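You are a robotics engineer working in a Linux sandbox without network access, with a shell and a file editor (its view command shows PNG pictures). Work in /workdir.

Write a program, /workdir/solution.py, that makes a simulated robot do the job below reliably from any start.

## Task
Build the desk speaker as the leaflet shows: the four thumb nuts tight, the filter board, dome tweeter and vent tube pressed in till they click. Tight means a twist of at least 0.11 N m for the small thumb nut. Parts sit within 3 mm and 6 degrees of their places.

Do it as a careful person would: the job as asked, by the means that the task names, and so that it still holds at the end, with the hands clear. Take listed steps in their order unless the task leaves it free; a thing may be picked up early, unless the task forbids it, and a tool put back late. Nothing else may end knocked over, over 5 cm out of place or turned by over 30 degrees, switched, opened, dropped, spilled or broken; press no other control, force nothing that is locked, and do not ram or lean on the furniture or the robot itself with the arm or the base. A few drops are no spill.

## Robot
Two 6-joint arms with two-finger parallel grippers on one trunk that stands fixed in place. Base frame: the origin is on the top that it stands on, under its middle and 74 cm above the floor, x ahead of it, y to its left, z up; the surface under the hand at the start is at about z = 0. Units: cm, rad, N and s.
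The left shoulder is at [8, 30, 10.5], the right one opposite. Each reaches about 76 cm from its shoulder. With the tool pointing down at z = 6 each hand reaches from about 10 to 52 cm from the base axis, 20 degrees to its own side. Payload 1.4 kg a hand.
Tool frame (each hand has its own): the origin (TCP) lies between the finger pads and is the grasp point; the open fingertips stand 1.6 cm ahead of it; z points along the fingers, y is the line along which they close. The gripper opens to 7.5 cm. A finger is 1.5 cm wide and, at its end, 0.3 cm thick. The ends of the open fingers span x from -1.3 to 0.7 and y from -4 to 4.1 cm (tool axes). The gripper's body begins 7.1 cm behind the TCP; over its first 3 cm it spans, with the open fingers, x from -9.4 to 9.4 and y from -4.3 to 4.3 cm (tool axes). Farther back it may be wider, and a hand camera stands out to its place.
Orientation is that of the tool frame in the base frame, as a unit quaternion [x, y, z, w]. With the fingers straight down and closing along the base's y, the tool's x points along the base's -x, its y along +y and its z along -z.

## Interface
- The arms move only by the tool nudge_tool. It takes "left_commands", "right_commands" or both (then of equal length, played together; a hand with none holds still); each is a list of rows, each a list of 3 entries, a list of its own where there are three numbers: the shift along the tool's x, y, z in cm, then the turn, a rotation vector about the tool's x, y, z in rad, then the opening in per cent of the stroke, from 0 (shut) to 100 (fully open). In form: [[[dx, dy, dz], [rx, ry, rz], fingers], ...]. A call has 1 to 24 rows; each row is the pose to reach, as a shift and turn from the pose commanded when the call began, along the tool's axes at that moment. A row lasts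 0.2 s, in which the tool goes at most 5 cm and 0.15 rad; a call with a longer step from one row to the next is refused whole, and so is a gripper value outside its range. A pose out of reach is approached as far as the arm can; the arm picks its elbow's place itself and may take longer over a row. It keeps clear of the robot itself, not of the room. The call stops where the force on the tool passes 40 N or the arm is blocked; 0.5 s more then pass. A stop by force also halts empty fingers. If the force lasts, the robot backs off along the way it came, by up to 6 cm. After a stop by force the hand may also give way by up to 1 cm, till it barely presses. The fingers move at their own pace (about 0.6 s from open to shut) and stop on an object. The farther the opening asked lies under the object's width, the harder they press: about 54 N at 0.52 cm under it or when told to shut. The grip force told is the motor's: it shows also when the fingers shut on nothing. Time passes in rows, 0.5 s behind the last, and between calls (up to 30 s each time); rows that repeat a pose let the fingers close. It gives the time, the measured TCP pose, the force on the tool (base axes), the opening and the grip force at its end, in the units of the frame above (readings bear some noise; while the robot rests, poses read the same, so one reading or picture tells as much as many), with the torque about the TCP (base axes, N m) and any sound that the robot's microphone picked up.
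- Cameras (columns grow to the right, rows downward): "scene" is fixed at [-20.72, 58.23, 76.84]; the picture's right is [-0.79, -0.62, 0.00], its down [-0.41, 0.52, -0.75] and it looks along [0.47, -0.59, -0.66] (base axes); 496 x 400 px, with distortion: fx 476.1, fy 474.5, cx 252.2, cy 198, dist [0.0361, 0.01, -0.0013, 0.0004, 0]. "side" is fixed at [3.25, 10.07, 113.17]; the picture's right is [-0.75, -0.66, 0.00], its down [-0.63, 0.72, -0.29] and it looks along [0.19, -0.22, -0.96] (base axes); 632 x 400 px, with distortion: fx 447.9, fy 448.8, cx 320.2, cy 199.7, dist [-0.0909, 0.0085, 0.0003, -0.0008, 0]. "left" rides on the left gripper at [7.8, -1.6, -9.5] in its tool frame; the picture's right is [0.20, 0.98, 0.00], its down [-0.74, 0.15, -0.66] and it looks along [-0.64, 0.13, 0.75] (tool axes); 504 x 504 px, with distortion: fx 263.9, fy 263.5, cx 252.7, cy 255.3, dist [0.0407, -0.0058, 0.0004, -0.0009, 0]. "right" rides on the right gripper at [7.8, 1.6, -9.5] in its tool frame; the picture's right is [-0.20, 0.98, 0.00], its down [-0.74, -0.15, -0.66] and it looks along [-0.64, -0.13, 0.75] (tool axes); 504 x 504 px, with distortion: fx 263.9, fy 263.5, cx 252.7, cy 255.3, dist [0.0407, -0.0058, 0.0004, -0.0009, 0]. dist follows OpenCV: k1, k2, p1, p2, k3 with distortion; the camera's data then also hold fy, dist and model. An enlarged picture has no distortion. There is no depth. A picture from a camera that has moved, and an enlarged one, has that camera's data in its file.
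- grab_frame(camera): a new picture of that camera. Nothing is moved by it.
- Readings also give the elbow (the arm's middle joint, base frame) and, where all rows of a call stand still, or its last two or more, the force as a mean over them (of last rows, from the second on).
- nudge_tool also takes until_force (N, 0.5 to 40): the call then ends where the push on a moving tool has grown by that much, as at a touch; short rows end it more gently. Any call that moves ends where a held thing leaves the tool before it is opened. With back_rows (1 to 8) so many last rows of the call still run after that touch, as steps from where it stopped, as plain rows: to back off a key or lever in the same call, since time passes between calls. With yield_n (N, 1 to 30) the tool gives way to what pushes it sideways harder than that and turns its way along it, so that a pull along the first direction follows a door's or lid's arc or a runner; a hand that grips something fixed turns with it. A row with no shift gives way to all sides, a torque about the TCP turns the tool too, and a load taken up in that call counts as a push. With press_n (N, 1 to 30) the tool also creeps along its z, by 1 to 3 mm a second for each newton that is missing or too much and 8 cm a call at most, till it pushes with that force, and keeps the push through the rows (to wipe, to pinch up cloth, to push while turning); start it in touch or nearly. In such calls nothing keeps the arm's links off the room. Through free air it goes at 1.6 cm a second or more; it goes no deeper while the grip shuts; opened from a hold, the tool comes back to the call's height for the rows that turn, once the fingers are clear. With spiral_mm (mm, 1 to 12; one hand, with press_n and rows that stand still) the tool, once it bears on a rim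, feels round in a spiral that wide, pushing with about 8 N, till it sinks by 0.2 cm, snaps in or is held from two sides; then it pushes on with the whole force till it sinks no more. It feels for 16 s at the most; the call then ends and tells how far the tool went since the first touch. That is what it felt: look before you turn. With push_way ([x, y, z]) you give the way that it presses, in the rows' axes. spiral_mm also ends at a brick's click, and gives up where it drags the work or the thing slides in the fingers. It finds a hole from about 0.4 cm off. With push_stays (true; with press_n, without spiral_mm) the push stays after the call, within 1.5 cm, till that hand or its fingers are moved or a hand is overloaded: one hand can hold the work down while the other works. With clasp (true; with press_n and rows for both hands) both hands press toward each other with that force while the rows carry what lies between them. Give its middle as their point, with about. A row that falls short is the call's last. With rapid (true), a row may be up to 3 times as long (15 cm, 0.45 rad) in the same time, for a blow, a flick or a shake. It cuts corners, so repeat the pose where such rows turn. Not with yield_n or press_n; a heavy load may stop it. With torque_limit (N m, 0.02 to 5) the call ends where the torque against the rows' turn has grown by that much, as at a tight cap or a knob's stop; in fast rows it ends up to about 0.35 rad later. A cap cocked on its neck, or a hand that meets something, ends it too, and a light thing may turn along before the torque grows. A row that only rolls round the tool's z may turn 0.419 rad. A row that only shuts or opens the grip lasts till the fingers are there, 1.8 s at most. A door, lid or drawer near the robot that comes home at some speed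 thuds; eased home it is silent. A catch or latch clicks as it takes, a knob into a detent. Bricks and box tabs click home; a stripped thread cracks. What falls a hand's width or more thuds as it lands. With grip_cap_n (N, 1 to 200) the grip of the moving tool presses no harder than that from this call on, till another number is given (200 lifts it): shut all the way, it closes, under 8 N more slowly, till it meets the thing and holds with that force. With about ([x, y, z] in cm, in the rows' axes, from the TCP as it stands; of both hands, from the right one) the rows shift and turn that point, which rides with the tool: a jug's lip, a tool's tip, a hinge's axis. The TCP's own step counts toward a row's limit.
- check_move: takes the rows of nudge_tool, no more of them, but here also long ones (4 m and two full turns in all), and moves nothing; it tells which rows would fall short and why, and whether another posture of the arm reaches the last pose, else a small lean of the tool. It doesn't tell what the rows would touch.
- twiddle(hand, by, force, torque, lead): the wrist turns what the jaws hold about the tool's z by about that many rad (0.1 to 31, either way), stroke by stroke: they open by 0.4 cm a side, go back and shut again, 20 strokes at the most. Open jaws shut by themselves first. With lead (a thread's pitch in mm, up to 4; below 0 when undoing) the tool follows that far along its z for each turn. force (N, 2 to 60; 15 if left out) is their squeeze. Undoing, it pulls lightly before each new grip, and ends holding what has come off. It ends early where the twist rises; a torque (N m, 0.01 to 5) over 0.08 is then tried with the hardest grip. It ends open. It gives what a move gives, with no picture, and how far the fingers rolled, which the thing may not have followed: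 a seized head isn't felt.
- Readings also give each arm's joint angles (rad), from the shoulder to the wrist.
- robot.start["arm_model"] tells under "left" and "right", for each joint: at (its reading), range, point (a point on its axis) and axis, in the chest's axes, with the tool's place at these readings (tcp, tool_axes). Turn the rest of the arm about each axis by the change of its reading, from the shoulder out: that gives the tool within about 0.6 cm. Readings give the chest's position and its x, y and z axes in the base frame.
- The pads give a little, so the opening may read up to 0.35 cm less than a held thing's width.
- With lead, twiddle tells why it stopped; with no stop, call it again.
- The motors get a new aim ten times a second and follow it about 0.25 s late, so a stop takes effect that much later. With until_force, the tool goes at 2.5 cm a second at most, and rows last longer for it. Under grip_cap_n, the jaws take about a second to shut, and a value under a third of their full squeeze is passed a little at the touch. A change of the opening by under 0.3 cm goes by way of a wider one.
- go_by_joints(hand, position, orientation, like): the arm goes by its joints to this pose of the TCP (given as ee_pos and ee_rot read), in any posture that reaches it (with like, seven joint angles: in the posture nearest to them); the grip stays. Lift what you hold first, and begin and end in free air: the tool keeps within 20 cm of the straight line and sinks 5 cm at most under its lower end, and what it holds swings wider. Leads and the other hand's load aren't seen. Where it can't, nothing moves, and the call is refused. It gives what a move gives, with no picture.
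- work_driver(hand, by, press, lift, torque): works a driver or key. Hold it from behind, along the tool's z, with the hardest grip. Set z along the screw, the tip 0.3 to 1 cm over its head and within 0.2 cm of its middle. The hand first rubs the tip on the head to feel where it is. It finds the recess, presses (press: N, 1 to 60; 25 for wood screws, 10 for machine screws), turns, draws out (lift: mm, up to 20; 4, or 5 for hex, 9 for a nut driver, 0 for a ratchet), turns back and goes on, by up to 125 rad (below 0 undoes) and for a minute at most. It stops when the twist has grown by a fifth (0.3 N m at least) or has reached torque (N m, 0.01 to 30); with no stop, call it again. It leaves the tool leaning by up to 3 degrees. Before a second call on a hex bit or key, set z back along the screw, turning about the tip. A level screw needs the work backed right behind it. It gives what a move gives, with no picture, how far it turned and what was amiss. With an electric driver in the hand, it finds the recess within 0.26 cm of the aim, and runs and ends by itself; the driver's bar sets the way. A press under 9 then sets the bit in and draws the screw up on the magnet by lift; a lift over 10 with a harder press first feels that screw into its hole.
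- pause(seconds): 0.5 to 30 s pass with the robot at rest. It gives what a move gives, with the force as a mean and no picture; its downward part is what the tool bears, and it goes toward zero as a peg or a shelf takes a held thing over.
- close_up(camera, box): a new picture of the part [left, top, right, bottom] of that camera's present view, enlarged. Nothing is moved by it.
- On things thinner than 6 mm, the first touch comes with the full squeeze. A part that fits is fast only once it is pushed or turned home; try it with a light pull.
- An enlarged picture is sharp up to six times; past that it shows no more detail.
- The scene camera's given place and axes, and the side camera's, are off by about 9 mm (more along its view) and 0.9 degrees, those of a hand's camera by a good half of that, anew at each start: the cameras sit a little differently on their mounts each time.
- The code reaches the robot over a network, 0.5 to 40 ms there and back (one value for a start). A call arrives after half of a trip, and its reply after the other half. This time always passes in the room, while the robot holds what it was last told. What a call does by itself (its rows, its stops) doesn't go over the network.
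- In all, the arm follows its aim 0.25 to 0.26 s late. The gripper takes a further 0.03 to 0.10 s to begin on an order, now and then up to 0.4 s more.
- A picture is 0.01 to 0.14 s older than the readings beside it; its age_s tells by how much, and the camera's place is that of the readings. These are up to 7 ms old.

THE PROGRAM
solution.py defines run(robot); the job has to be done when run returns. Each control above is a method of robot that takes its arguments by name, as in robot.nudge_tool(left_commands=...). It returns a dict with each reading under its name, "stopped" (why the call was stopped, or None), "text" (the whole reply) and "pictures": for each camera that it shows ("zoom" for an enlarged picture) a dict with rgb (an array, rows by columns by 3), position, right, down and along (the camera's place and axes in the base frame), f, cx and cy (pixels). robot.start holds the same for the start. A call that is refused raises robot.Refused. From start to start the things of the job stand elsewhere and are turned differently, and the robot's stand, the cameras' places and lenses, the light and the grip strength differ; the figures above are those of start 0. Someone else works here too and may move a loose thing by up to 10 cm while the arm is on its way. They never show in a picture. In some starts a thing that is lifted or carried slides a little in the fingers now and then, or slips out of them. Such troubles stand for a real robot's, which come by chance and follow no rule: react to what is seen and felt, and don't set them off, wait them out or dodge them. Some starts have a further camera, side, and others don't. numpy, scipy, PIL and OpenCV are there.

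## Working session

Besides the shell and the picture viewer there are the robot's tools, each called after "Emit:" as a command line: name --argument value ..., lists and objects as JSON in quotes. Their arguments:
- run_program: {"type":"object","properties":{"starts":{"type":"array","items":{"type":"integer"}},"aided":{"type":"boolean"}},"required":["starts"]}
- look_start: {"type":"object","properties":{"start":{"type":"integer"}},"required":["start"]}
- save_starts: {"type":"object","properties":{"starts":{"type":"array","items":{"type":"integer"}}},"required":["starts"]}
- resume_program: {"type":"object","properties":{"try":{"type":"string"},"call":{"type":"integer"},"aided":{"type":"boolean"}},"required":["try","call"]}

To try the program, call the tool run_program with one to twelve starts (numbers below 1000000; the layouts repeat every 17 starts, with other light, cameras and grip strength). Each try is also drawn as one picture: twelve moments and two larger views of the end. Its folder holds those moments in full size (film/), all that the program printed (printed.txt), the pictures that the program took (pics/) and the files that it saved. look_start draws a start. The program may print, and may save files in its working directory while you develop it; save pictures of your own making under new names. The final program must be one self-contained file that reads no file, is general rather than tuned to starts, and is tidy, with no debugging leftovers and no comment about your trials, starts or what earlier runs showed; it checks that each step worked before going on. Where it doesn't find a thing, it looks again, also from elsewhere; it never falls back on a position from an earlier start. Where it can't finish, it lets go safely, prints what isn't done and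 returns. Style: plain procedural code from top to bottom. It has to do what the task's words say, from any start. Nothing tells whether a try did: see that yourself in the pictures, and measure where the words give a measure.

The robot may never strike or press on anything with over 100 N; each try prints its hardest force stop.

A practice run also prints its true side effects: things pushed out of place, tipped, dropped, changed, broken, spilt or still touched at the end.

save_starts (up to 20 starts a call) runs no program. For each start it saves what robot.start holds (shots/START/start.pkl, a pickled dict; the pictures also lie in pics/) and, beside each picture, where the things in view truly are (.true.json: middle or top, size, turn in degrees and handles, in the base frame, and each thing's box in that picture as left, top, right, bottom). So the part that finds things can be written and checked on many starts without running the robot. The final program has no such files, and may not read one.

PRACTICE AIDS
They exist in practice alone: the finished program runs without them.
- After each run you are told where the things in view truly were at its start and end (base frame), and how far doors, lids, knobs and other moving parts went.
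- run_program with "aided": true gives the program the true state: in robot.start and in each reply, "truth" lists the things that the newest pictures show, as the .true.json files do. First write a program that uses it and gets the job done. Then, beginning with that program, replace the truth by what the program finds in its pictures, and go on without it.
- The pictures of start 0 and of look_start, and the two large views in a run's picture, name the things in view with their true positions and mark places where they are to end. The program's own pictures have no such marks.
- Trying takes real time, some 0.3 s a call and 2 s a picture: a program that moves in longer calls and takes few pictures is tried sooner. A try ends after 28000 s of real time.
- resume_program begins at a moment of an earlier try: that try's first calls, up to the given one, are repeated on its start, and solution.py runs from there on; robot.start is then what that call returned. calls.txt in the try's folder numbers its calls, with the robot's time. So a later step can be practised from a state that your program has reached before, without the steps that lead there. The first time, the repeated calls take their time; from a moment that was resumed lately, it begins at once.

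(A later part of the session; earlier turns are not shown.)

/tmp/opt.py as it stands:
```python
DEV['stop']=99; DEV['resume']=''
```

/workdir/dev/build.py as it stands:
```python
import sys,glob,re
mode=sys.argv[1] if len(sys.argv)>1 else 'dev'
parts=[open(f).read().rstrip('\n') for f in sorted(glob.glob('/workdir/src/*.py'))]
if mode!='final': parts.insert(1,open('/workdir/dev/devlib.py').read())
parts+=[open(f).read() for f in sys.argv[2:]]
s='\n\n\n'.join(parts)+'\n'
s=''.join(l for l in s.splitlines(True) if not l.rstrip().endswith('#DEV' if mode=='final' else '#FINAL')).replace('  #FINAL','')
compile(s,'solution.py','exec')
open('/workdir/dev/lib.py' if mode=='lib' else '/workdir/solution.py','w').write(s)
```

```bash
cd /workdir; grep -E "baffle" runs/017_start104/log.txt | grep -v "held" | cut -c1-170 | awk 'NR<=16 || /PLAN|lost|FOUND|MOVED/' | head -50; for r in runs/01[4-7]*; do grep -H -E "FOUND (baffle|cabinet|holder)" $r/log.txt | head -3; done | awk '{print $1,$3,$0}' | cut -c1-5 >/dev/null; grep -E "fit (scene|side) .* baffle loose" runs/017*/log.txt | awk '{split($1,a,"/"); k=a[2]" "$3; s[k]=s[k]" "$8} END{for(k in s) print k, substr(s[k],1,70)}' | sort
```

```text
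[2] try scene baffle [ 65.44 -11.75] score -1.04 share 0.53 part 1.00 px 680 match 0.98
[2] try scene baffle [ 65.44 -10.81] score -1.04 share 0.54 part 1.00 px 648 match 0.98
[2] try scene baffle [ 65.44 -11.75] score -1.23 share 0.53 part 1.00 px 630 match 0.99
[2] FOUND baffle [ 64.9  -11.3    0.84] yaw 4 err [-0.81  1.33  0.14] tilt 3
[3] fit side pic2 baffle loose share 0.48 col 0.92 blur 1.3 d [ 0.63 -0.15  0.49] [-0.3  0.1 -0.5]
[21] fit left pic9 baffle loose share 0.03 col 0.55 blur 38.7 d [ 0.41  3.42 -0.97] [-0.3  2.   3.4]
[21] fit left pic9 baffle loose share 0.03 col 0.51 blur 45.6 d [-1.24  2.66 -0.96] [1.6 0.2 6.6]
[23] fit left pic10 baffle loose share 0.55 col 0.88 blur 3.5 d [-0.26 -0.24 -0.1 ] [ 0.4  0.6 -0.8]
[25] fit left pic11 baffle loose share 0.44 col 0.89 blur 0.8 d [-0.05 -0.04 -0.04] [ 0.2  0.5 -0.4]
[25] fit left pic11 baffle loose share 0.43 col 0.92 blur 21.8 d [ 0.09 -0.11 -0.11] [ 0.2  0.4 -0.6]
[28] fit right pic12 baffle loose share 0.45 col 0.89 blur 2.0 d [-0.08 -0.11 -0.01] [ 0.1  0.7 -0.9]
[30] fit right pic13 baffle loose share 0.49 col 0.88 blur 0.9 d [-0.12 -0.11  0.04] [ 0.   0.  -0.2]
[32] fit right pic14 baffle loose share 0.70 col 0.92 blur 0.6 d [-0.03 -0.07  0.12] [-0.1 -0.1 -0. ]
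[34] fit scene pic15 baffle loose share 0.51 col 0.98 blur 0.2 d [0.05 0.01 0.02] [-0.  0.  0.]
[35] fit side pic16 baffle loose share 0.48 col 0.92 blur 0.2 d [0.07 0.   0.04] [-0. -0.  0.]
[37] fit side pic18 baffle loose share 0.47 col 0.87 blur 0.5 d [ 0.19  0.07 -0.1 ] [0.3 0.2 0.1]
[425] PLAN baffle ('right', 4, 36, 0, True, 3.42)
[429] lost baffle [ 65.7  -12.34   0.71]
[432] FOUND baffle [ 65.88 -12.28   0.8 ] yaw -177 err [0.21 0.33 0.1 ] tilt 3
[432] PLAN baffle ('right', 2, 24, 12, False, 2.47)
[449] PLAN baffle ('left', 1, 8, 0, True, 1.79)
017_start101 scene  0.64 0.64 0.62 0.47 0.61 0.43 0.41 0.62 0.61
017_start101 side  0.66 0.61 0.63 0.64 0.64 0.60 0.65 0.65 0.63
017_start104 scene  0.51 0.55 0.45 0.37 0.47 0.42 0.43 0.47 0.51 0.50 0.49 0.51 0.51 0.50
017_start104 side  0.48 0.48 0.47 0.38 0.43 0.49 0.51 0.49 0.42 0.42 0.43 0.42 0.44 0.42
017_start85 scene  0.80 0.80 0.81 0.80 0.81 0.81 0.81 0.79 0.80
017_start85 side  0.59 0.64 0.66 0.66 0.66 0.65 0.68 0.64 0.66 0.66
017_start86 scene  0.49 0.72 0.51 0.51 0.52 0.53 0.52 0.74 0.52 0.52 0.53
017_start86 side  0.60 0.75 0.61 0.67 0.66 0.66 0.65 0.80 0.65 0.66 0.65
017_start87 scene  0.61 0.54 0.57 0.58 0.55 0.58 0.59 0.58 0.57
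017_start87 side  0.74 0.76 0.74 0.74 0.74 0.74 0.75 0.76 0.74 0.75 0.75
017_start88 side  0.60 0.77 0.51 0.52 0.53 0.53 0.54 0.55 0.56 0.55
017_start89 scene  0.55 0.72 0.54 0.54 0.53 0.51 0.54 0.53 0.55 0.55
017_start89 side  0.62 0.74 0.61 0.71 0.71
017_start90 scene  0.39 0.40 0.49 0.71 0.49 0.45 0.42 0.48 0.55 0.71 0.68 0.48 0.73 0.72
017_start90 side  0.38 0.35 0.46 0.44 0.44 0.68 0.74 0.51 0.51 0.50 0.71 0.67 0.74 0.44
017_start92 side  0.40 0.00 0.54 0.33 0.00 0.35 0.00 0.35 0.00 0.35 0.00 0.34 0.00 0.35
017_start94 scene  0.38 0.27 0.00 0.06 0.52 0.44 0.44 0.52 0.41 0.40 0.32 0.17 0.42 0.19
017_start94 side  0.66 0.81 0.80 0.69 0.68 0.70 0.69 0.69 0.76 0.79 0.83 0.68 0.69 0.81
017_start95 scene  0.63 0.70 0.60 0.61 0.62 0.62 0.60 0.59 0.59 0.61
017_start95 side  0.50 0.54 0.46 0.52 0.53 0.52 0.52 0.53 0.53 0.51
017_start98 scene  0.60 0.78 0.62 0.59 0.61 0.59 0.60 0.75 0.58 0.75 0.75 0.76 0.58 0.76
017_start98 side  0.61 0.58 0.81 0.63 0.64 0.63 0.63 0.62 0.81 0.61 0.81 0.80 0.62 0.81
```

```bash
cd /workdir; ls; ls src dev; wc -l src/*; cat dev/go.sh; cat dev/sum.sh; cat /tmp/ed.py
```

```text
dev
pics
runs
shots
solution.py
src
start0
dev:
all.py
build.py
cal.pkl
data.py
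devlib.py
e1.py
e2.py
e3.py
est.py
explib.py
fake.py
go.sh
kin.py
lib.py
mod.py
mont.py
sum.sh
truth.py
v
views.pkl
vis.py

src:
0head.py
1arm.py
2shapes.py
3est.py
4fit.py
5see.py
6move.py
7survey.py
8plan.py
9hold.py
9job.py
    61 src/0head.py
    47 src/1arm.py
   138 src/2shapes.py
   126 src/3est.py
   187 src/4fit.py
   343 src/5see.py
   309 src/6move.py
   129 src/7survey.py
   194 src/8plan.py
   204 src/9hold.py
   395 src/9job.py
  2133 total
#!/bin/bash
# go.sh [stop] [resume pickle]  -> dev build
echo "DEV['stop']=${1:-99}; DEV['resume']='$2'" > /tmp/opt.py
cd /workdir && python3 dev/build.py dev /tmp/opt.py ${@:3}
#!/bin/bash
# sum.sh NNN : one line per start
for d in $(ls -d /workdir/runs/$1_start* | sort -V); do python3 - $d <<'P'
import sys,re
L=open(sys.argv[1]+'/log.txt').read().split('\n'); out=[]; t=0
for l in L:
    w=l.split()
    if len(w)<2: continue
    m=re.search(r' t=([\d.]+)',l); t=m.group(1) if m else t
    k=w[1]
    if k=='CHECKPOINT': out.append('|'+w[3]+':')
    elif k=='PLAN': out.append('NOPLAN' if w[3]=='None' else w[3][2]+w[5].strip(',')+('>' if 'False' in l else ''))
    elif k in('DRAG','BRING'): out.append(f' {k}{"(none)" if w[-1] in ("None","False") else ""} ')
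    elif k=='tile': out.append('.')
    elif k=='scan': out.append(',')
    elif k=='ENTER': out.append('e')
    elif k=='PUSH': out.append('p')
    elif k=='PRESS': out.append('!')
    elif k=='SWING': out.append(f'[{w[2][0]}{float(w[3])*57.3:.0f} {float(w[4]):.1f}]')
    elif k=='STROKE' and w[3]!='22': out.append('t')
    elif k=='TIGHTENED': out.append('T' if int(w[2])>=2 and float(w[3])<.3 else '(loose)')
    elif k=='explore': out.append('*')
    elif k=='pause': out.append('BEGIN ')
    elif k=='PLACED': out.append({'True':'+','None':'?','False':'X'}[w[3]])
    elif k in('lost','dropped','SLID','FAILED','MOVED','WRONG','PUTAWAY'): out.append(f' {k}({w[2]}) ')
    elif 'no route' in l and out[-1:]!=['~']: out.append('~')
    elif k=='rss': out.append(f' || t={t} calls {w[0]} rss {w[2]} cpu {float(w[4]):.0f} wall {float(w[8]):.0f}')
    if 'heard: pop' in l: out.append(' POP ')
    if 'thud' in l: out.append(' THUD ')
    if 'crack' in l: out.append(' CRACK ')
print(sys.argv[1].split('start')[-1],''.join(out))
P
done
import re
def sub(f,a,b,n=1):
    s=open(f).read(); assert s.count(a)>=1,(f,a); assert n!=1 or s.count(a)==1,(f,a,s.count(a)); open(f,'w').write(s.replace(a,b))
def func(f,name,new):
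    s=open(f).read(); m=re.search(r'^def '+name+r'\(.*?(?=^\S|\Z)',s[s.index('def '+name+'('):][:0]+s,flags=0) if False else None
    i=s.index('def '+name+'('); m=re.search(r'\n\n\n(?=\S)',s[i:]); j=i+m.start() if m else len(s.rstrip('\n'))
    open(f,'w').write(s[:i]+new.strip('\n')+s[j:])
import os; os.chdir('/workdir/src')
```

```bash
cd /workdir/src; cat 0head.py 1arm.py 2shapes.py 3est.py
```

```text
"""Builds the desk speaker: finds the parts with the hand cameras, then fits them in the leaflet's order."""
from itertools import islice, product

import cv2
import numpy as np
from scipy.ndimage import gaussian_filter1d, median_filter, minimum_filter1d
from scipy.spatial import ConvexHull
from scipy.spatial.transform import Rotation

W = {}  # All that is known of the robot and the bench during a run.


# ---------------------------------------------------------------- poses

def rx(a):
    return np.array([[1, 0, 0], [0, np.cos(a), -np.sin(a)], [0, np.sin(a), np.cos(a)]])


def ry(a):
    return np.array([[np.cos(a), 0, np.sin(a)], [0, 1, 0], [-np.sin(a), 0, np.cos(a)]])


def rz(a):
    return np.array([[np.cos(a), -np.sin(a), 0], [np.sin(a), np.cos(a), 0], [0, 0, 1]])


def pose(R, p=0):
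    T = np.eye(4)
    T[:3, :3], T[:3, 3] = R, p
    return T


def at(x, y, z, yaw=0):
    return pose(rz(yaw), (x, y, z))


def inv(T):
    return pose(T[:3, :3].T, -T[:3, :3].T @ T[:3, 3])


def apply(T, points):
    return np.asarray(points) @ T[:3, :3].T + T[:3, 3]


def twist(x):
    return pose(cv2.Rodrigues(np.array(x[3:], float))[0], x[:3])


def untwist(T):
    return np.r_[T[:3, 3], Rotation.from_matrix(T[:3, :3]).as_rotvec()]


def adjoint(T):
    R, (x, y, z) = T[:3, :3], T[:3, 3]
    A = np.zeros((6, 6))
    A[:3, :3], A[3:, 3:], A[:3, 3:] = R, R, np.array([[0, -z, y], [z, 0, -x], [-y, x, 0]]) @ R
    return A


def upright(T, z):
    return at(T[0, 3], T[1, 3], z, np.arctan2(T[1, 0] - T[0, 1], T[0, 0] + T[1, 1]))
# ---------------------------------------------------------------- the arms

HANDS = ("left", "right")
BASE = {"left": np.array([6.0, 30.0, 10.5]), "right": np.array([6.0, -30.0, 10.5])}
SIGN = {"left": np.array([-1.0, 1, 1, 1, 1, 1]), "right": np.array([1.0, 1, 1, 1, -1, -1])}
LOW = np.array([-2.583, -1.536, 0.5, -1.536, 0.035, -2.059])
HIGH = np.array([3.019, 2.059, 3.054, 1.536, 3.107, 2.059])
LINKS = np.array([(0, 0, 0), (2, 0, 0), (0, 0, 26.405), (24.5, 0, 6.0), (0, 0, -7.4), (0, 0, 0)])
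AXES = np.eye(3)[[2, 1, 1, 1, 0, 2]]
ZERO = np.array([0, 0, 1, 1, 1, 0]) * np.pi / 2
DOWN = np.diag([-1.0, 1.0, -1.0])
FLANGE = pose(DOWN, (-4.4, 0, -16.63))


def chain(hand, q, errors=None):
    """Frames of the arm's foot, of its six joints and of the tool, each shifted and turned by its error."""
    steps = [pose(turn(angle), link) for turn, angle, link in zip((rz, ry, ry, ry, rx, rz), SIGN[hand] * (q - ZERO), LINKS)]
    frames = [np.eye(4)]
    for k, step in enumerate([at(*BASE[hand]), *steps, FLANGE]):
        frames.append(frames[-1] @ step if errors is None else frames[-1] @ step @ twist(errors[k]))
    return np.array(frames[1:])


def joint_angles(hand, T):
    """Angles that bring the tool of a faultless arm to a pose; out of reach the elbow comes out straight."""
    wrist = T @ inv(FLANGE)
    x, y, z = wrist[:3, 3] - BASE[hand]
    yaw = np.arctan2(y, x)
    M = rz(-yaw) @ wrist[:3, :3]
    pitch = np.arctan2(M[0, 2], M[2, 2])
    out, up = np.hypot(x, y) - 2 + 7.4 * np.sin(pitch), z + 7.4 * np.cos(pitch)
    upper, fore = 26.405, np.hypot(24.5, 6.0)
    bend = np.arccos(np.clip((out ** 2 + up ** 2 - upper ** 2 - fore ** 2) / (2 * upper * fore), -1, 1))
    shoulder = np.arctan2(out, up) - np.arctan2(fore * np.sin(bend), upper + fore * np.cos(bend))
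    elbow = bend + np.arctan2(6.0, 24.5)
    turns = [yaw, shoulder, elbow - np.pi / 2, pitch + np.pi / 2 - shoulder - elbow, -np.arcsin(np.clip(M[1, 2], -1, 1)), np.arctan2(M[1, 0], M[1, 1])]
    return SIGN[hand] * turns + ZERO


def joint_room(q):
    return min((q - LOW).min(), (HIGH - q).min())


def camera_mount(hand):
    s = 1 if hand == "left" else -1
    axes = np.array([[0.2025 * s, -0.7385, -0.6431], [0.9792, 0.1528 * s, 0.1329 * s], [0, -0.6567, 0.7542]])
    return twist(untwist(pose(axes, (7.8, -1.62 * s, -9.48))))
# ---------------------------------------------------------------- shapes

# Colours as (lightness, red - green, blue - green) of the logarithms, with their spreads.
COLOURS = {
    "mat": ((-0.07, -0.205, -0.18), (0.3, 0.033, 0.033)),
    "oak": ((0.1, 0.21, -0.5), (0.45, 0.08, 0.12)),
    "walnut": ((-0.45, 0.28, -0.28), (0.42, 0.09, 0.09)),
    "pale": ((0.25, 0.19, -0.34), (0.38, 0.06, 0.08)),
    "ply": ((0.35, 0.13, -0.21), (0.38, 0.065, 0.085)),
    "black": ((-0.65, -0.01, -0.02), (0.4, 0.05, 0.055)),
    "hole": ((-1.1, 0.3, -0.35), (0.5, 0.2, 0.22)),
    "grey": ((0.1, -0.01, 0.01), (0.3, 0.035, 0.035)),
    "slate": ((-0.35, -0.04, -0.01), (0.42, 0.045, 0.055)),
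    "green": ((-0.48, -0.5, -0.32), (0.3, 0.14, 0.09)),
    "blue": ((-0.2, -0.42, 0.48), (0.3, 0.12, 0.14)),
    "copper": ((-0.5, 0.46, -0.72), (0.42, 0.14, 0.35)),
    "yellow": ((0.0, 0.15, -0.82), (0.3, 0.06, 0.14)),
    "brass": ((-0.3, 0.18, -1.0), (0.45, 0.1, 0.22)),
    "steel": ((0.15, 0.0, -0.03), (0.38, 0.05, 0.07)),
}
COLOUR_NAMES = [*COLOURS, "finger", "backdrop"]
SIDES = (-1, 1)
CORNERS = [(a, b) for a in SIDES for b in SIDES]


def solid(points, colour, hole=False):
    """A convex piece; a hole is cut out of the pieces listed before it."""
    points = np.array(points, float)
    hull = ConvexHull(points)
    planes = hull.equations
    face, k = np.nonzero(hull.neighbors > np.arange(len(planes))[:, None])
    other = hull.neighbors[face, k]
    bent = np.sum(planes[face, :3] * planes[other, :3], 1) < 0.9999
    face, k, other = face[bent], k[bent], other[bent]
    return dict(points=points, ends=np.c_[hull.simplices[face, (k + 1) % 3], hull.simplices[face, (k + 2) % 3]],
                faces=np.stack([planes[face, :3], planes[other, :3]], 1), colour=COLOUR_NAMES.index(colour), hole=hole,
                planes=planes[np.unique(np.round(planes, 4) + 0.0, axis=0, return_index=True)[1]])


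def box(xs, ys, zs, colour):
    return solid([(x, y, z) for x in xs for y in ys for z in zs], colour)


def circle(radius):
    sides = 32 if radius > 0.77 else 16
    angles = np.arange(sides) * 2 * np.pi / sides
    return np.c_[np.cos(angles), np.sin(angles)] * (1 + np.pi ** 2 / sides ** 2 / 3)


def lathe(x, y, profile, colour, hole=False):
    """A round piece from its (radius, height) profile."""
    ring = circle(max(r for r, z in profile))
    return solid([(x + r * c, y + r * s, z) for r, z in profile for c, s in ring], colour, hole)


def bore(x, y, radius, zs, colour):
    return lathe(x, y, [(radius, z) for z in zs], colour, True)


def shape(*solids, turned=False):
    first = np.cumsum([0] + [len(s["points"]) for s in solids])
    points = np.vstack([s["points"] for s in solids])
    middle = (points.min(0) + points.max(0)) / 2
    return dict(points=points, ends=np.vstack([s["ends"] + n for s, n in zip(solids, first)]),
                faces=np.vstack([s["faces"] for s in solids]), planes=np.vstack([s["planes"] for s in solids]).astype(np.float32),
                starts=np.cumsum([0] + [len(s["planes"]) for s in solids])[:-1],
                colour=np.array([s["colour"] for s in solids]), hole=np.array([s["hole"] for s in solids]),
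                lids=np.concatenate([s["hole"] & (np.abs(s["planes"][:, 2]) > 0.999) for s in solids]),
                turned=turned, middle=middle, radius=np.linalg.norm(points - middle, axis=1).max())


def cabinet_shape():
    pieces = [box((-11.5, 11.5), (-7, 7), (0, 1.2), "oak"), lathe(-4.6, 0, [(0.52, 1.2), (0.52, 2.4), (0.32, 3.2)], "pale")]
    for k in SIDES:
        pieces += [box((-9.1, 9.1), (7 * k, 5.8 * k), (1.2, 7.2), "oak"), box((11.5 * k, 10.3 * k), (-4.6, 4.6), (1.2, 7.2), "oak"),
                   box((6.2 + 2.02 * k, 6.2 + 2.35 * k), (-3.15, 3.15), (1.2, 1.58), "hole"),
                   box((4.18, 8.22), (2.82 * k, 3.15 * k), (1.2, 1.58), "hole")]
    for a, b in CORNERS:
        pieces += [box((11.5 * a, 9.1 * a), (7 * b, 4.6 * b), (1.2, 7.2), "walnut"), bore(10.3 * a, 5.8 * b, 0.41, (5.3, 7.2), "hole"),
                   box((1.8 + 0.48 * a, 1.8 + 1.08 * a), (5.2 * b, 5.8 * b), (1.2, 6.95), "pale")]
    return shape(*pieces)


def brace_pieces(z):
    windows = [[(x, 2.6 * k + 1.52 * c, z + 2.6 + 1.52 * s) for x in (-0.45, 0.45) for c, s in circle(1.52)] for k in SIDES]
    return [box((-0.45, 0.45), (-5.75, 5.75), (z, z + 5.9), "ply")] + [solid(window, "ply", True) for window in windows]


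def gripper_shape(hand, gap):
    half, side = gap / 2, 1 if hand == "right" else -1
    pieces = [box((0.68, -4), (side * (-half - 2.5), side * (3.3 - half)), (-6.2, -6.65), "finger"),
              box((-0.6, -9.4), (-4.2, 4.2), (-7.1, -14), "finger")]
    for k in SIDES:
        tip, knee, root = ([(x, k * (half + y), z) for x in (0.68, back) for y in (inner, outer)] for z, back, inner, outer in FINGER)
        pieces += [solid(tip + knee, "finger"), solid(knee + root, "finger"),
                   box((0.68, -6.6), (k * (half + 0.52), k * (half + 2.5)), (-5.09, -5.9), "finger")]
    return shape(*pieces)


# Sections of a finger: tool z, its back edge, and its inner and outer face beyond half the opening.
FINGER = ((1.6, -0.4, -0.045, 0.33), (-0.87, -2.69, 0.107, 0.736), (-5.09, -6.6, 0.368, 2.495))
HOLDER = [box((-2.5, -0.54), (-7.5, 7.5), (0, 1.75), "pale"), box((0.54, 8.5), (-7.5, 7.5), (0, 1.75), "pale"),
          box((-0.54, 0.54), (-7.5, 7.5), (0, 0.6), "pale")] + [bore(6, 1.8 * n, 0.42, (0.6, 1.75), "hole") for n in (-3, -1, 1, 3)]
SHAPES = {
    "mat": shape(box((-300, 300), (-300, 300), (-1, 0), "mat")),
    "backdrop": shape(box((-300, 300), (-300, 300), (100, 101), "backdrop")),
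    "cabinet": cabinet_shape(),
    "baffle": shape(box((-11.5, 11.5), (-7, 7), (0, 1.2), "oak"), bore(-4.6, 0, 4.04, (0, 1.2), "oak"),
                    bore(6.2, 2.7, 1.72, (0, 1.2), "oak"), bore(6.2, -3.4, 1.52, (0, 1.2), "oak"),
                    *[bore(10.3 * a, 5.8 * b, 0.42, (0, 1.2), "hole") for a, b in CORNERS],
                    *[lathe(-4.6 + 3.32 * a, 3.32 * b, [(0.225, 1.2), (0.225, 2.6)], "steel") for a, b in CORNERS]),
    "holder": shape(*HOLDER, *brace_pieces(0.6)),
    "empty holder": shape(*HOLDER),
    "brace": shape(*brace_pieces(0)),
    "driver": shape(lathe(0, 0, [(3, 0), (3, 2)], "black"), lathe(0, 0, [(2.5, 2), (3.9, 3.62)], "black"),
                    lathe(0, 0, [(5.5, 3.62), (5.5, 4.02)], "black"), lathe(0, 0, [(1.1, 2.8), (3.245, 4.02)], "yellow", True),
                    lathe(0, 0, [(1.12, 2.8), (1.12, 5.6), (0.97, 6.15), (0.56, 6.57), (0.1, 6.72)], "copper"), turned=True),
    "board": shape(box((-2, 2), (-2.8, 2.8), (0, 0.6), "green"), box((-1.39, 1.39), (-2.29, -0.9), (0.6, 2.6), "blue"),
                   lathe(0, 1.1, [(1.4, 0.6), (1.4, 0.8)], "black"), lathe(0, 1.1, [(1.26, 0.8), (1.26, 2.4)], "copper"),
                   lathe(0, 1.1, [(1.4, 2.4), (1.4, 2.6)], "black")),
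    "ring": shape(lathe(0, 0, [(2.6, 0), (2.7, 0.1), (2.7, 2.1), (2.6, 2.2)], "grey"), bore(0, 0, 0.6, (0, 2.2), "slate"), turned=True),
    "tweeter": shape(lathe(0, 0, [(1.7, 0), (1.7, 1.8)], "black"), lathe(0, 0, [(2.6, 1.8), (2.6, 2.6), (2.5, 2.7)], "black"),
                     lathe(0, 0, [(1.2, 2.1), (2, 2.7)], "black", True), lathe(0, 0, [(1.08, 2.1), (0.78, 2.35), (0.3, 2.5)], "slate"), turned=True),
    "tube": shape(lathe(0, 0, [(1.5, 0), (1.5, 3.6)], "slate"), lathe(0, 0, [(2, 3.6), (2, 4.4), (1.9, 4.5)], "slate"),
                  lathe(0, 0, [(1.26, 3.98), (1.59, 4.5)], "slate", True), bore(0, 0, 1.26, (0, 4.03), "slate"), turned=True),
    "nut": shape(lathe(0, 0, [(0.555, 0), (0.555, 0.52)], "brass"),
                 lathe(0, 0, [(0.82, 0.52), (0.886, 0.585), (0.886, 1.335), (0.82, 1.4)], "brass"), bore(0, 0, 0.3, (0, 1.4), "brass"), turned=True),
    "dowel": shape(lathe(0, 0, [(0.285, 0), (0.39, 0.105), (0.39, 2.895), (0.285, 3)], "walnut"), turned=True),
}
# The leaflet's stand, from the middle of its front edge; it leans back.
LEAFLET = shape(solid([(x, y, z) for x, z in ((-0.5, 0), (11.5, 27), (14, 27), (20, 0)) for y in (-22, 22)], "steel"))
# The mast between the arms, and what rides on the frame of each joint.
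MAST = shape(lathe(0, 0, [(4.5, 0), (4.5, 10)], "slate"), lathe(0, 0, [(2.7, 10), (2.7, 60)], "slate"))
LIMBS = (shape(box((-4, 4), (-10, 10), (-10.5, -9.5), "black"), lathe(0, 0, [(4.5, -9.5), (4.5, 4)], "black")),
         shape(box((-4, 4), (-4, 4), (-4, 30), "steel")), shape(box((-4, 28), (-3.5, 3.5), (-1, 9.5), "steel")),
         shape(box((-4, 4), (-4, 4), (-11, 3.5), "black")), shape(box((-4, 4), (-4, 4), (-5, 3), "black")))
# The room round an arm's foot that its own hand, and that the other hand, has to stay out of.
KEEP_OUT = [shape(lathe(0, 0, [(radius, 2), (radius, top)], "black")) for radius, top in ((5.8, 11), (6.5, 25))]
# ---------------------------------------------------------------- one Kalman filter for the arms' faults and the things' poses

ARM_STATES = 72
SLACK, OFFSET, SAG, PLAY, MOUNT = (np.arange(42 + 6 * k, 48 + 6 * k) for k in range(5))
SLACK_SPREAD = np.array([0.04] * 3 + [0.0018] * 3)
ARM_SPREAD = np.r_[[0.2] * 3, [0.012] * 3, np.tile([0.1] * 3 + [0.006] * 3, 6), SLACK_SPREAD,
                   [0.045] * 6, [0.01] * 6, [0.003] * 6, 0.35, 0.35, 0.7, [0.007] * 3]
FIT_NOISE = np.diag(np.square([0.012] * 3 + [0.0012] * 3))
LINK_MASSES = np.array([0, 0.6, 1.0, 0.6, 0.5, 0.9])


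def true_chain(hand, q):
    """Where the arm's frames really are at these joint readings, and how their errors depend on the arm's states."""
    frames = chain(hand, q)
    centres = (frames[1:-1, :3, 3] + frames[2:, :3, 3]) / 2
    E = np.eye(48, ARM_STATES)
    for k, frame in enumerate(frames[1:-1]):
        lever, axis = LINK_MASSES[k:] @ (centres[k:] - frame[:3, 3]), frame[:3, :3] @ AXES[k]
        torque = (axis[1] * lever[0] - axis[0] * lever[1]) / 40
        E[6 * k + 9:6 * k + 12, [OFFSET[k], SAG[k], PLAY[k]]] = np.outer(AXES[k], (SIGN[hand][k], torque, W[hand]["play"][k]))
    return chain(hand, q, (E @ W["x"][W[hand]["states"]]).reshape(8, 6)), E


def true_tool(hand, q):
    """Where the tool really is at these joint readings, and how that depends on the state."""
    frames, E = true_chain(hand, q)
    back, J = inv(frames[-1]), np.zeros((6, len(W["x"])))
    J[:, W[hand]["states"]] = np.hstack([adjoint(back @ frame) for frame in frames]) @ E
    return frames[-1], J


def readings_for(hand, T):
    """The joint readings at which the tool really is at this pose."""
    aim = T
    for _ in range(4):
        q = joint_angles(hand, aim) - W["x"][W[hand]["states"][OFFSET]]
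        aim = aim @ inv(true_chain(hand, q)[0][-1]) @ T
    return q


def placed(thing):
    """Pose of a hand, camera or thing in the base frame, and how that depends on the state."""
    if thing is None:
        return np.eye(4), np.zeros((6, len(W["x"])))
    if "q" in thing:
        return true_tool(thing["hand"], thing["q"])
    (T, J), slot = placed(thing["on"]), thing["slot"]
    offset = thing["T"] @ twist(W["x"][slot])
    J = adjoint(inv(offset)) @ J
    J[:, slot] += np.eye(6)
    return T @ offset, J


def where(thing):
    return placed(thing)[0]


def relative(viewer, thing):
    """Pose of a thing as seen from another, how that depends on the state, and its covariance."""
    (V, by_viewer), (T, by_thing) = placed(viewer), placed(thing)
    J = by_thing - adjoint(inv(T) @ V) @ by_viewer
    return inv(V) @ T, J, J @ W["P"] @ J.T + FIT_NOISE


def put(thing, on, T, spread):
    """Forgets a thing's pose and starts from this one, given in the frame of what it is on."""
    if "slot" not in thing:
        thing["slot"] = np.arange(6) + len(W["x"])
        W["x"], W["P"] = np.pad(W["x"], (0, 6)), np.pad(W["P"], (0, 6))
    slot = thing["slot"]
    W["x"][slot], W["P"][slot], W["P"][:, slot] = 0, 0, 0
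    thing.update(on=on, T=T)
    loosen(thing, spread)


def loosen(thing, spread):
    W["P"][np.ix_(thing["slot"], thing["slot"])] += np.diag(np.square(spread)) if np.ndim(spread) == 1 else spread


def fuse(camera, thing, T, information):
    """Iterated update with a fitted pose and the information of its edges."""
    x, P = W["x"], W["P"]
    for _ in range(3):
        expected, J, S = relative(camera, thing)
        W["x"] = x + P @ J.T @ np.linalg.solve(S, untwist(inv(expected) @ T) + J @ (W["x"] - x))
    P = P - P @ J.T @ np.linalg.solve(np.eye(6) + information @ S, information) @ J @ P
    W["P"] = (P + P.T) / 2


def read_arms(reply):
    for hand in HANDS:
        arm = W[hand]
        q = np.delete(np.array(reply[hand + "_joint angles"], float), 2)
        frames = chain(hand, q)
        J = np.array([np.cross(s * frame[:3, :3] @ axis, frames[-1, :3, 3] - frame[:3, 3]) for frame, axis, s in zip(frames[1:], AXES, SIGN[hand])])
        q = q + J @ np.linalg.solve(J.T @ J + 100 * np.eye(3), reply[hand + "_ee_pos"] - frames[-1, :3, 3])
        moved, slack = q - arm.get("q", q), arm["states"][SLACK]
        kept = np.exp(-np.linalg.norm(moved) / 0.4)
        W["x"][slack] *= kept
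        W["P"][slack] *= kept
        W["P"][:, slack] *= kept
        W["P"][slack, slack] += (1 - kept ** 2) * SLACK_SPREAD ** 2
        gap = reply[hand + "_finger_gap"]
        arm.update(q=q, play=np.clip(arm["play"] + moved * SIGN[hand] / 0.004, -1, 1), gap=gap)
        if abs(gap - arm.get("drawn", -1)) > 0.01:
            arm.update(shape=gripper_shape(hand, gap), drawn=gap)


def begin(robot):
    W.clear()
    W.update(robot=robot, x=np.zeros(2 * ARM_STATES), P=np.diag(np.tile(ARM_SPREAD, 2) ** 2), rng=np.random.default_rng(0),
             working=None, begun=False, clicked=False, disturbed=False, views=[], unseen=np.ones(len(CELLS)), cameras={})
    for k, hand in enumerate(HANDS):
        W[hand] = dict(hand=hand, kind="gripper", states=np.arange(ARM_STATES) + k * ARM_STATES, play=np.zeros(6), opening=7.5, load=None)
        W["cameras"][hand] = dict(name=hand, on=W[hand], T=camera_mount(hand), slot=W[hand]["states"][MOUNT])
    for name, picture in robot.start["pictures"].items():
        if name not in HANDS:
            W["cameras"][name] = dict(name=name)
            axes = np.array([picture["right"], picture["down"], picture["along"]]).T
            put(W["cameras"][name], None, twist(untwist(pose(axes, picture["position"]))), [0.6, 0.6, 1.2, 0.012, 0.012, 0.012])
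        W["cameras"][name].update(balance=np.array([4.8, 0, 0]), trust=1e-4, focal=picture["f"], centre=(picture["cx"], picture["cy"]),
                                  size=np.array(picture["rgb"].shape[1::-1]))
    W["things"] = [unfound(kind) for kind in PARTS]
    call("pause", seconds=0.5)
    for hand in HANDS:
        W[hand]["aimed"] = chain(hand, W[hand]["q"])[-1]
```

```bash
cd /workdir/src; cat 4fit.py
```

```text
# ---------------------------------------------------------------- fitting a shape to a picture

def cast(scene, rays):
    """Depth, colour and index of what the camera's rays meet first; scene lists (shape, pose in the camera)."""
    depth, colour, which = np.full(len(rays), 1e4), np.zeros(len(rays), int), np.full(len(rays), -1)
    unit = rays / np.linalg.norm(rays, axis=1)[:, None]
    for n, (body, T) in enumerate(scene):
        centre = apply(T, body["middle"])
        near = np.nonzero(centre @ centre - np.maximum(unit @ centre, 0) ** 2 < body["radius"] ** 2)[0]
        if not len(near):
            continue
        normals = body["planes"][:, :3]
        slope = (rays[near] @ T[:3, :3]).astype(np.float32) @ normals.T + np.float32(1e-9)
        t = -(normals @ inv(T)[:3, 3] + body["planes"][:, 3]).astype(np.float32) / slope
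        enter = np.maximum.reduceat(np.where(slope < 0, t, -1e4), body["starts"], axis=1)
        leave = np.minimum.reduceat(np.where(slope > 0, t, 1e4), body["starts"], axis=1)
        tint = np.tile(body["colour"], (len(near), 1))
        for h in np.nonzero(body["hole"])[0]:
            first, last = enter[:, h:h + 1], leave[:, h:h + 1]
            inside = (first < last) & (enter[:, :h] > first - 0.01) & (enter[:, :h] < last) & ~body["hole"][:h]
            enter[:, :h] = np.where(inside, last + 0.005, enter[:, :h])
            tint[:, :h][inside] = body["colour"][h]
        enter[(enter >= leave) | (enter < 0) | body["hole"]] = 1e4
        nearest = np.arange(len(near)), enter.argmin(1)
        front = enter[nearest] < depth[near]
        depth[near[front]], colour[near[front]], which[near[front]] = enter[nearest][front], tint[nearest][front], n
    return depth, colour, which


def tones(rgb):
    v = np.log(np.asarray(rgb, np.float32) + 8)
    return np.stack([v.mean(-1), v[..., 0] - v[..., 1], v[..., 2] - v[..., 1]], -1)


def likeness(image, colour):
    """How well pixels match a colour, from 0 to 1. A finger is darker and duller than whatever is behind it."""
    if colour not in COLOURS:
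        vivid = np.tanh(2.5 * (image[..., 0] + 3 * np.hypot(image[..., 1], image[..., 2] + 0.02) + 0.15))
        return (1 + vivid) / 2 if colour == "backdrop" else (1 - vivid) / 2
    mean, spread = np.array(COLOURS[colour], np.float32)
    return 1 / (1 + np.sum(((image - mean) / spread) ** 2, -1) / 6) ** 3


def colour_map(view, colour):
    if colour not in view["maps"]:
        view["maps"][colour] = likeness(view["image"], colour)
    return view["maps"][colour]


def lookup(image, uv):
    return cv2.remap(image, np.ascontiguousarray(uv, np.float32), None, cv2.INTER_LINEAR)


def project(view, points):
    return points[..., :2] / np.maximum(points[..., 2:], 0.1) * view["focal"] + view["centre"]


def rays_of(view, uv):
    return np.c_[(uv - view["centre"]) / view["focal"], np.ones(len(uv))]


def in_view(view, uv, margin):
    return np.all((uv > margin) & (uv < view["size"] - 1 - margin), -1)


def flow(view, T, points):
    """Motion of the body's points in the picture for a small shift and turn of the body in its own axes."""
    p = apply(T, points)
    J = np.zeros((len(p), 2, 3))
    J[:, [0, 1], [0, 1]], J[:, :, 2] = view["focal"] / p[:, 2:], -view["focal"] * p[:, :2] / p[:, 2:] ** 2
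    J = J @ T[:3, :3]
    return np.concatenate([J, np.cross(points[:, None], J)], 2)


def outline(view, body, T, others, count):
    """Points on the visible edges of a body, their normals in the picture and the colours at both sides."""
    a, b = body["points"][body["ends"][:, 0]], body["points"][body["ends"][:, 1]]
    facing = np.einsum("ijk,ik->ij", body["faces"], inv(T)[:3, 3] - a) > 0
    edge = (facing[:, 0] != facing[:, 1]) | (np.sum(body["faces"][:, 0] * body["faces"][:, 1], 1) < 0.8)
    edge &= (apply(T, a)[:, 2] > 1) & (apply(T, b)[:, 2] > 1)
    a, b = a[edge], b[edge]
    along = project(view, apply(T, b)) - project(view, apply(T, a))
    length = np.minimum(np.linalg.norm(along, axis=1), 1200) + 1e-6
    marks = np.arange(0.5, length.sum(), max(2.0, length.sum() / count))
    k = np.searchsorted(np.cumsum(length), marks)
    points = a[k] + ((np.cumsum(length)[k] - marks) / length[k])[:, None] * (b - a)[k]
    z, uv = apply(T, points)[:, 2], project(view, apply(T, points))
    normal = along[k, ::-1] * [1, -1] / (np.linalg.norm(along[k], axis=1)[:, None] + 1e-9)
    scene = [(body, T)] + others
    keep = np.nonzero(in_view(view, uv, 5))[0]
    keep = keep[cast(scene, rays_of(view, uv[keep]))[0] > z[keep] - 0.06]
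    beside = np.vstack([uv[keep] - 2 * normal[keep], uv[keep] + 2 * normal[keep]])
    depth, colour, which = (v.reshape(2, -1) for v in cast(scene, rays_of(view, beside)))
    z, step = z[keep], 2 * z[keep] / view["focal"][0]
    shows = (colour[0] != colour[1]) | (np.abs(np.sum(z / depth, 0) - 2) * z > 0.5 * step)
    good = shows & np.any(which == 0, 0) & np.all((which == 0) | (depth > z - 3 * step), 0)
    return points[keep[good]], uv[keep[good]], normal[keep[good]], colour[:, good]


def colour_scores(view, body, T, others, shifts, reach):
    """How well the colours at both sides of the edges agree, for each small change of the pose."""
    points, uv, normal, _ = outline(view, body, T, others, 500)
    if len(uv) < 8:
        return np.full(len(shifts), -4.0)
    probes = np.vstack([uv - reach * normal, uv + reach * normal])
    colours = cast([(body, T)] + others, rays_of(view, probes))[1]
    J = np.tile(flow(view, T, points), (2, 1, 1)).astype(np.float32)
    places = probes.astype(np.float32) + np.einsum("nia,ka->kni", J, shifts.astype(np.float32), optimize=True)
    scores = [np.log(0.03 + lookup(colour_map(view, COLOUR_NAMES[c]), places[:, colours == c])).sum(1) for c in np.unique(colours)]
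    return sum(scores) / len(probes)


def blur_of(view, body, T, cov):
    """By how many pixels the body may be off."""
    J = flow(view, T, body["middle"] + np.vstack([np.eye(3), -np.eye(3)]) * body["radius"] * 0.3)
    return np.sqrt(np.median(np.einsum("nia,ab,nib->n", J, cov, J)))


def search(view, body, T, cov, others):
    """Coarse pose, by drawing poses ever closer round those whose colours agree best."""
    x, spread, weights = np.zeros(6), cov, np.linspace(1, 0.05, 25) ** 2
    scale = view["focal"][0] / max(apply(T, body["middle"])[2], 3)
    for turn in range(6):
        shifts = W["rng"].standard_normal((1500 if turn < 2 else 500, 6)) @ np.linalg.cholesky(spread).T
        reach = np.clip(0.4 * blur_of(view, body, T, spread), 2, max(2, min(0.45, body["radius"] / 6) * scale))
        draws = x + shifts
        scores = 60 * colour_scores(view, body, T @ twist(x), others, shifts, reach) - 0.5 * np.sum(draws @ np.linalg.inv(cov) * draws, 1)
        best = draws[np.argsort(-scores)[:25]]
        x, spread = weights @ best / weights.sum(), 0.8 * np.cov(best.T, aweights=weights) + 0.12 * spread
    return T @ twist(x)


def edge_candidates(view, uv, normal, colours):
    """Offsets along each normal where an edge shows, and how much it looks like the expected one."""
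    line = uv[:, None] + np.arange(-13, 14)[None, :, None] * normal[:, None]
    rgb = sum(lookup(view["smooth"], line + k * normal[:, None, ::-1] * [1, -1]) for k in (-1, 0, 1)) / 3
    profile, change = tones(rgb) - view["balance"], rgb[:, 4:-2] - rgb[:, 2:-4]
    step = np.sqrt(change.mean(2) ** 2 + 2 * (change[..., 0] - change[..., 1]) ** 2 + (change[..., 2] - change[..., 1]) ** 2)
    power = 1 / (1 + (0.08 * (rgb[:, 3:-3].mean(2) + 25) / (step + 1e-6)) ** 2)
    for side, beside in zip(colours, (profile[:, :-6], profile[:, 6:])):
        for c in np.unique(side):
            power[side == c] *= 0.1 + likeness(beside[side == c], COLOUR_NAMES[c]) ** 0.5
    before, middle, after = step[:, :-2], step[:, 1:-1], step[:, 2:]
    peak = (middle >= before) & (middle > after)
    offsets = np.arange(-9, 10) + 0.5 * (before - after) / np.minimum(before - 2 * middle + after, -1e-6)
    return np.where(peak, offsets, 99), power[:, 1:-1] * peak


def refine(view, body, T, prior, cov, others):
    """Gauss-Newton fit of the edges. Returns the pose, its information and the share of the edges found."""
    belief = np.linalg.inv(cov)
    for span in (9, 5, 3, 2):
        points, uv, normal, colours = outline(view, body, T, others, 1600)
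        if len(uv) < 8:
            return T, np.zeros((6, 6)), 0.0
        offsets, power = edge_candidates(view, uv, normal, colours)
        J = np.einsum("ni,nia->na", normal, flow(view, T, points)) * [1, 1, 1, 1, 1, not body["turned"]]
        x, gap = np.zeros(6), untwist(inv(prior) @ T)
        for width in np.geomspace(span, span / 2, 4):
            error = offsets - (J @ x)[:, None]
            weight = power / (1 + (error / width) ** 2) ** 2
            chosen = np.arange(len(uv)), weight.argmax(1)
            w = weight[chosen] * min(1, 40 / (weight[chosen].sum() + 1e-9)) / max(0.7, width / 2) ** 2
            information = (J.T * w) @ J
            x = x + np.linalg.solve(information + belief, J.T @ (w * error[chosen]) - belief @ (gap + x))
        T = T @ twist(x)
    return T, information, float(np.mean(weight[chosen] > 0.12))


def agreement(view, body, T, others):
    """The share of a body that is in sight, how many pixels that is, and the shares of them in its colours and in those behind it."""
    corners = apply(T, body["points"])
    if corners[:, 2].max() < 2:
        return 0, 0, 0, 0
    corners = project(view, corners[corners[:, 2] > 1])
    low, high = np.clip(corners.min(0), -300, 800), np.clip(corners.max(0), -300, 800)
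    uv = np.stack(np.meshgrid(*np.linspace(low, high, 24).T), -1).reshape(-1, 2)
    uv = uv[cast([(body, T)], rays_of(view, uv))[2] == 0]
    _, colours, which = cast([(body, T)] + others, rays_of(view, uv))
    seen = (which == 0) & in_view(view, uv, 2)
    if not seen.any():
        return 0, 0, 0, 0
    pixels = lookup(view["image"], uv[None, seen])[0]
    like = np.array([likeness(pixels, name) for name in COLOUR_NAMES])
    own, behind = (like[c, np.arange(len(pixels))] for c in (colours[seen], cast(others, rays_of(view, uv[seen]))[1]))
    area = seen.sum() * np.prod(high - low) / 23 ** 2
    return seen.mean(), area, np.mean(own > np.maximum(0.04, like[0])), np.mean(behind > np.maximum(0.04, own))
```

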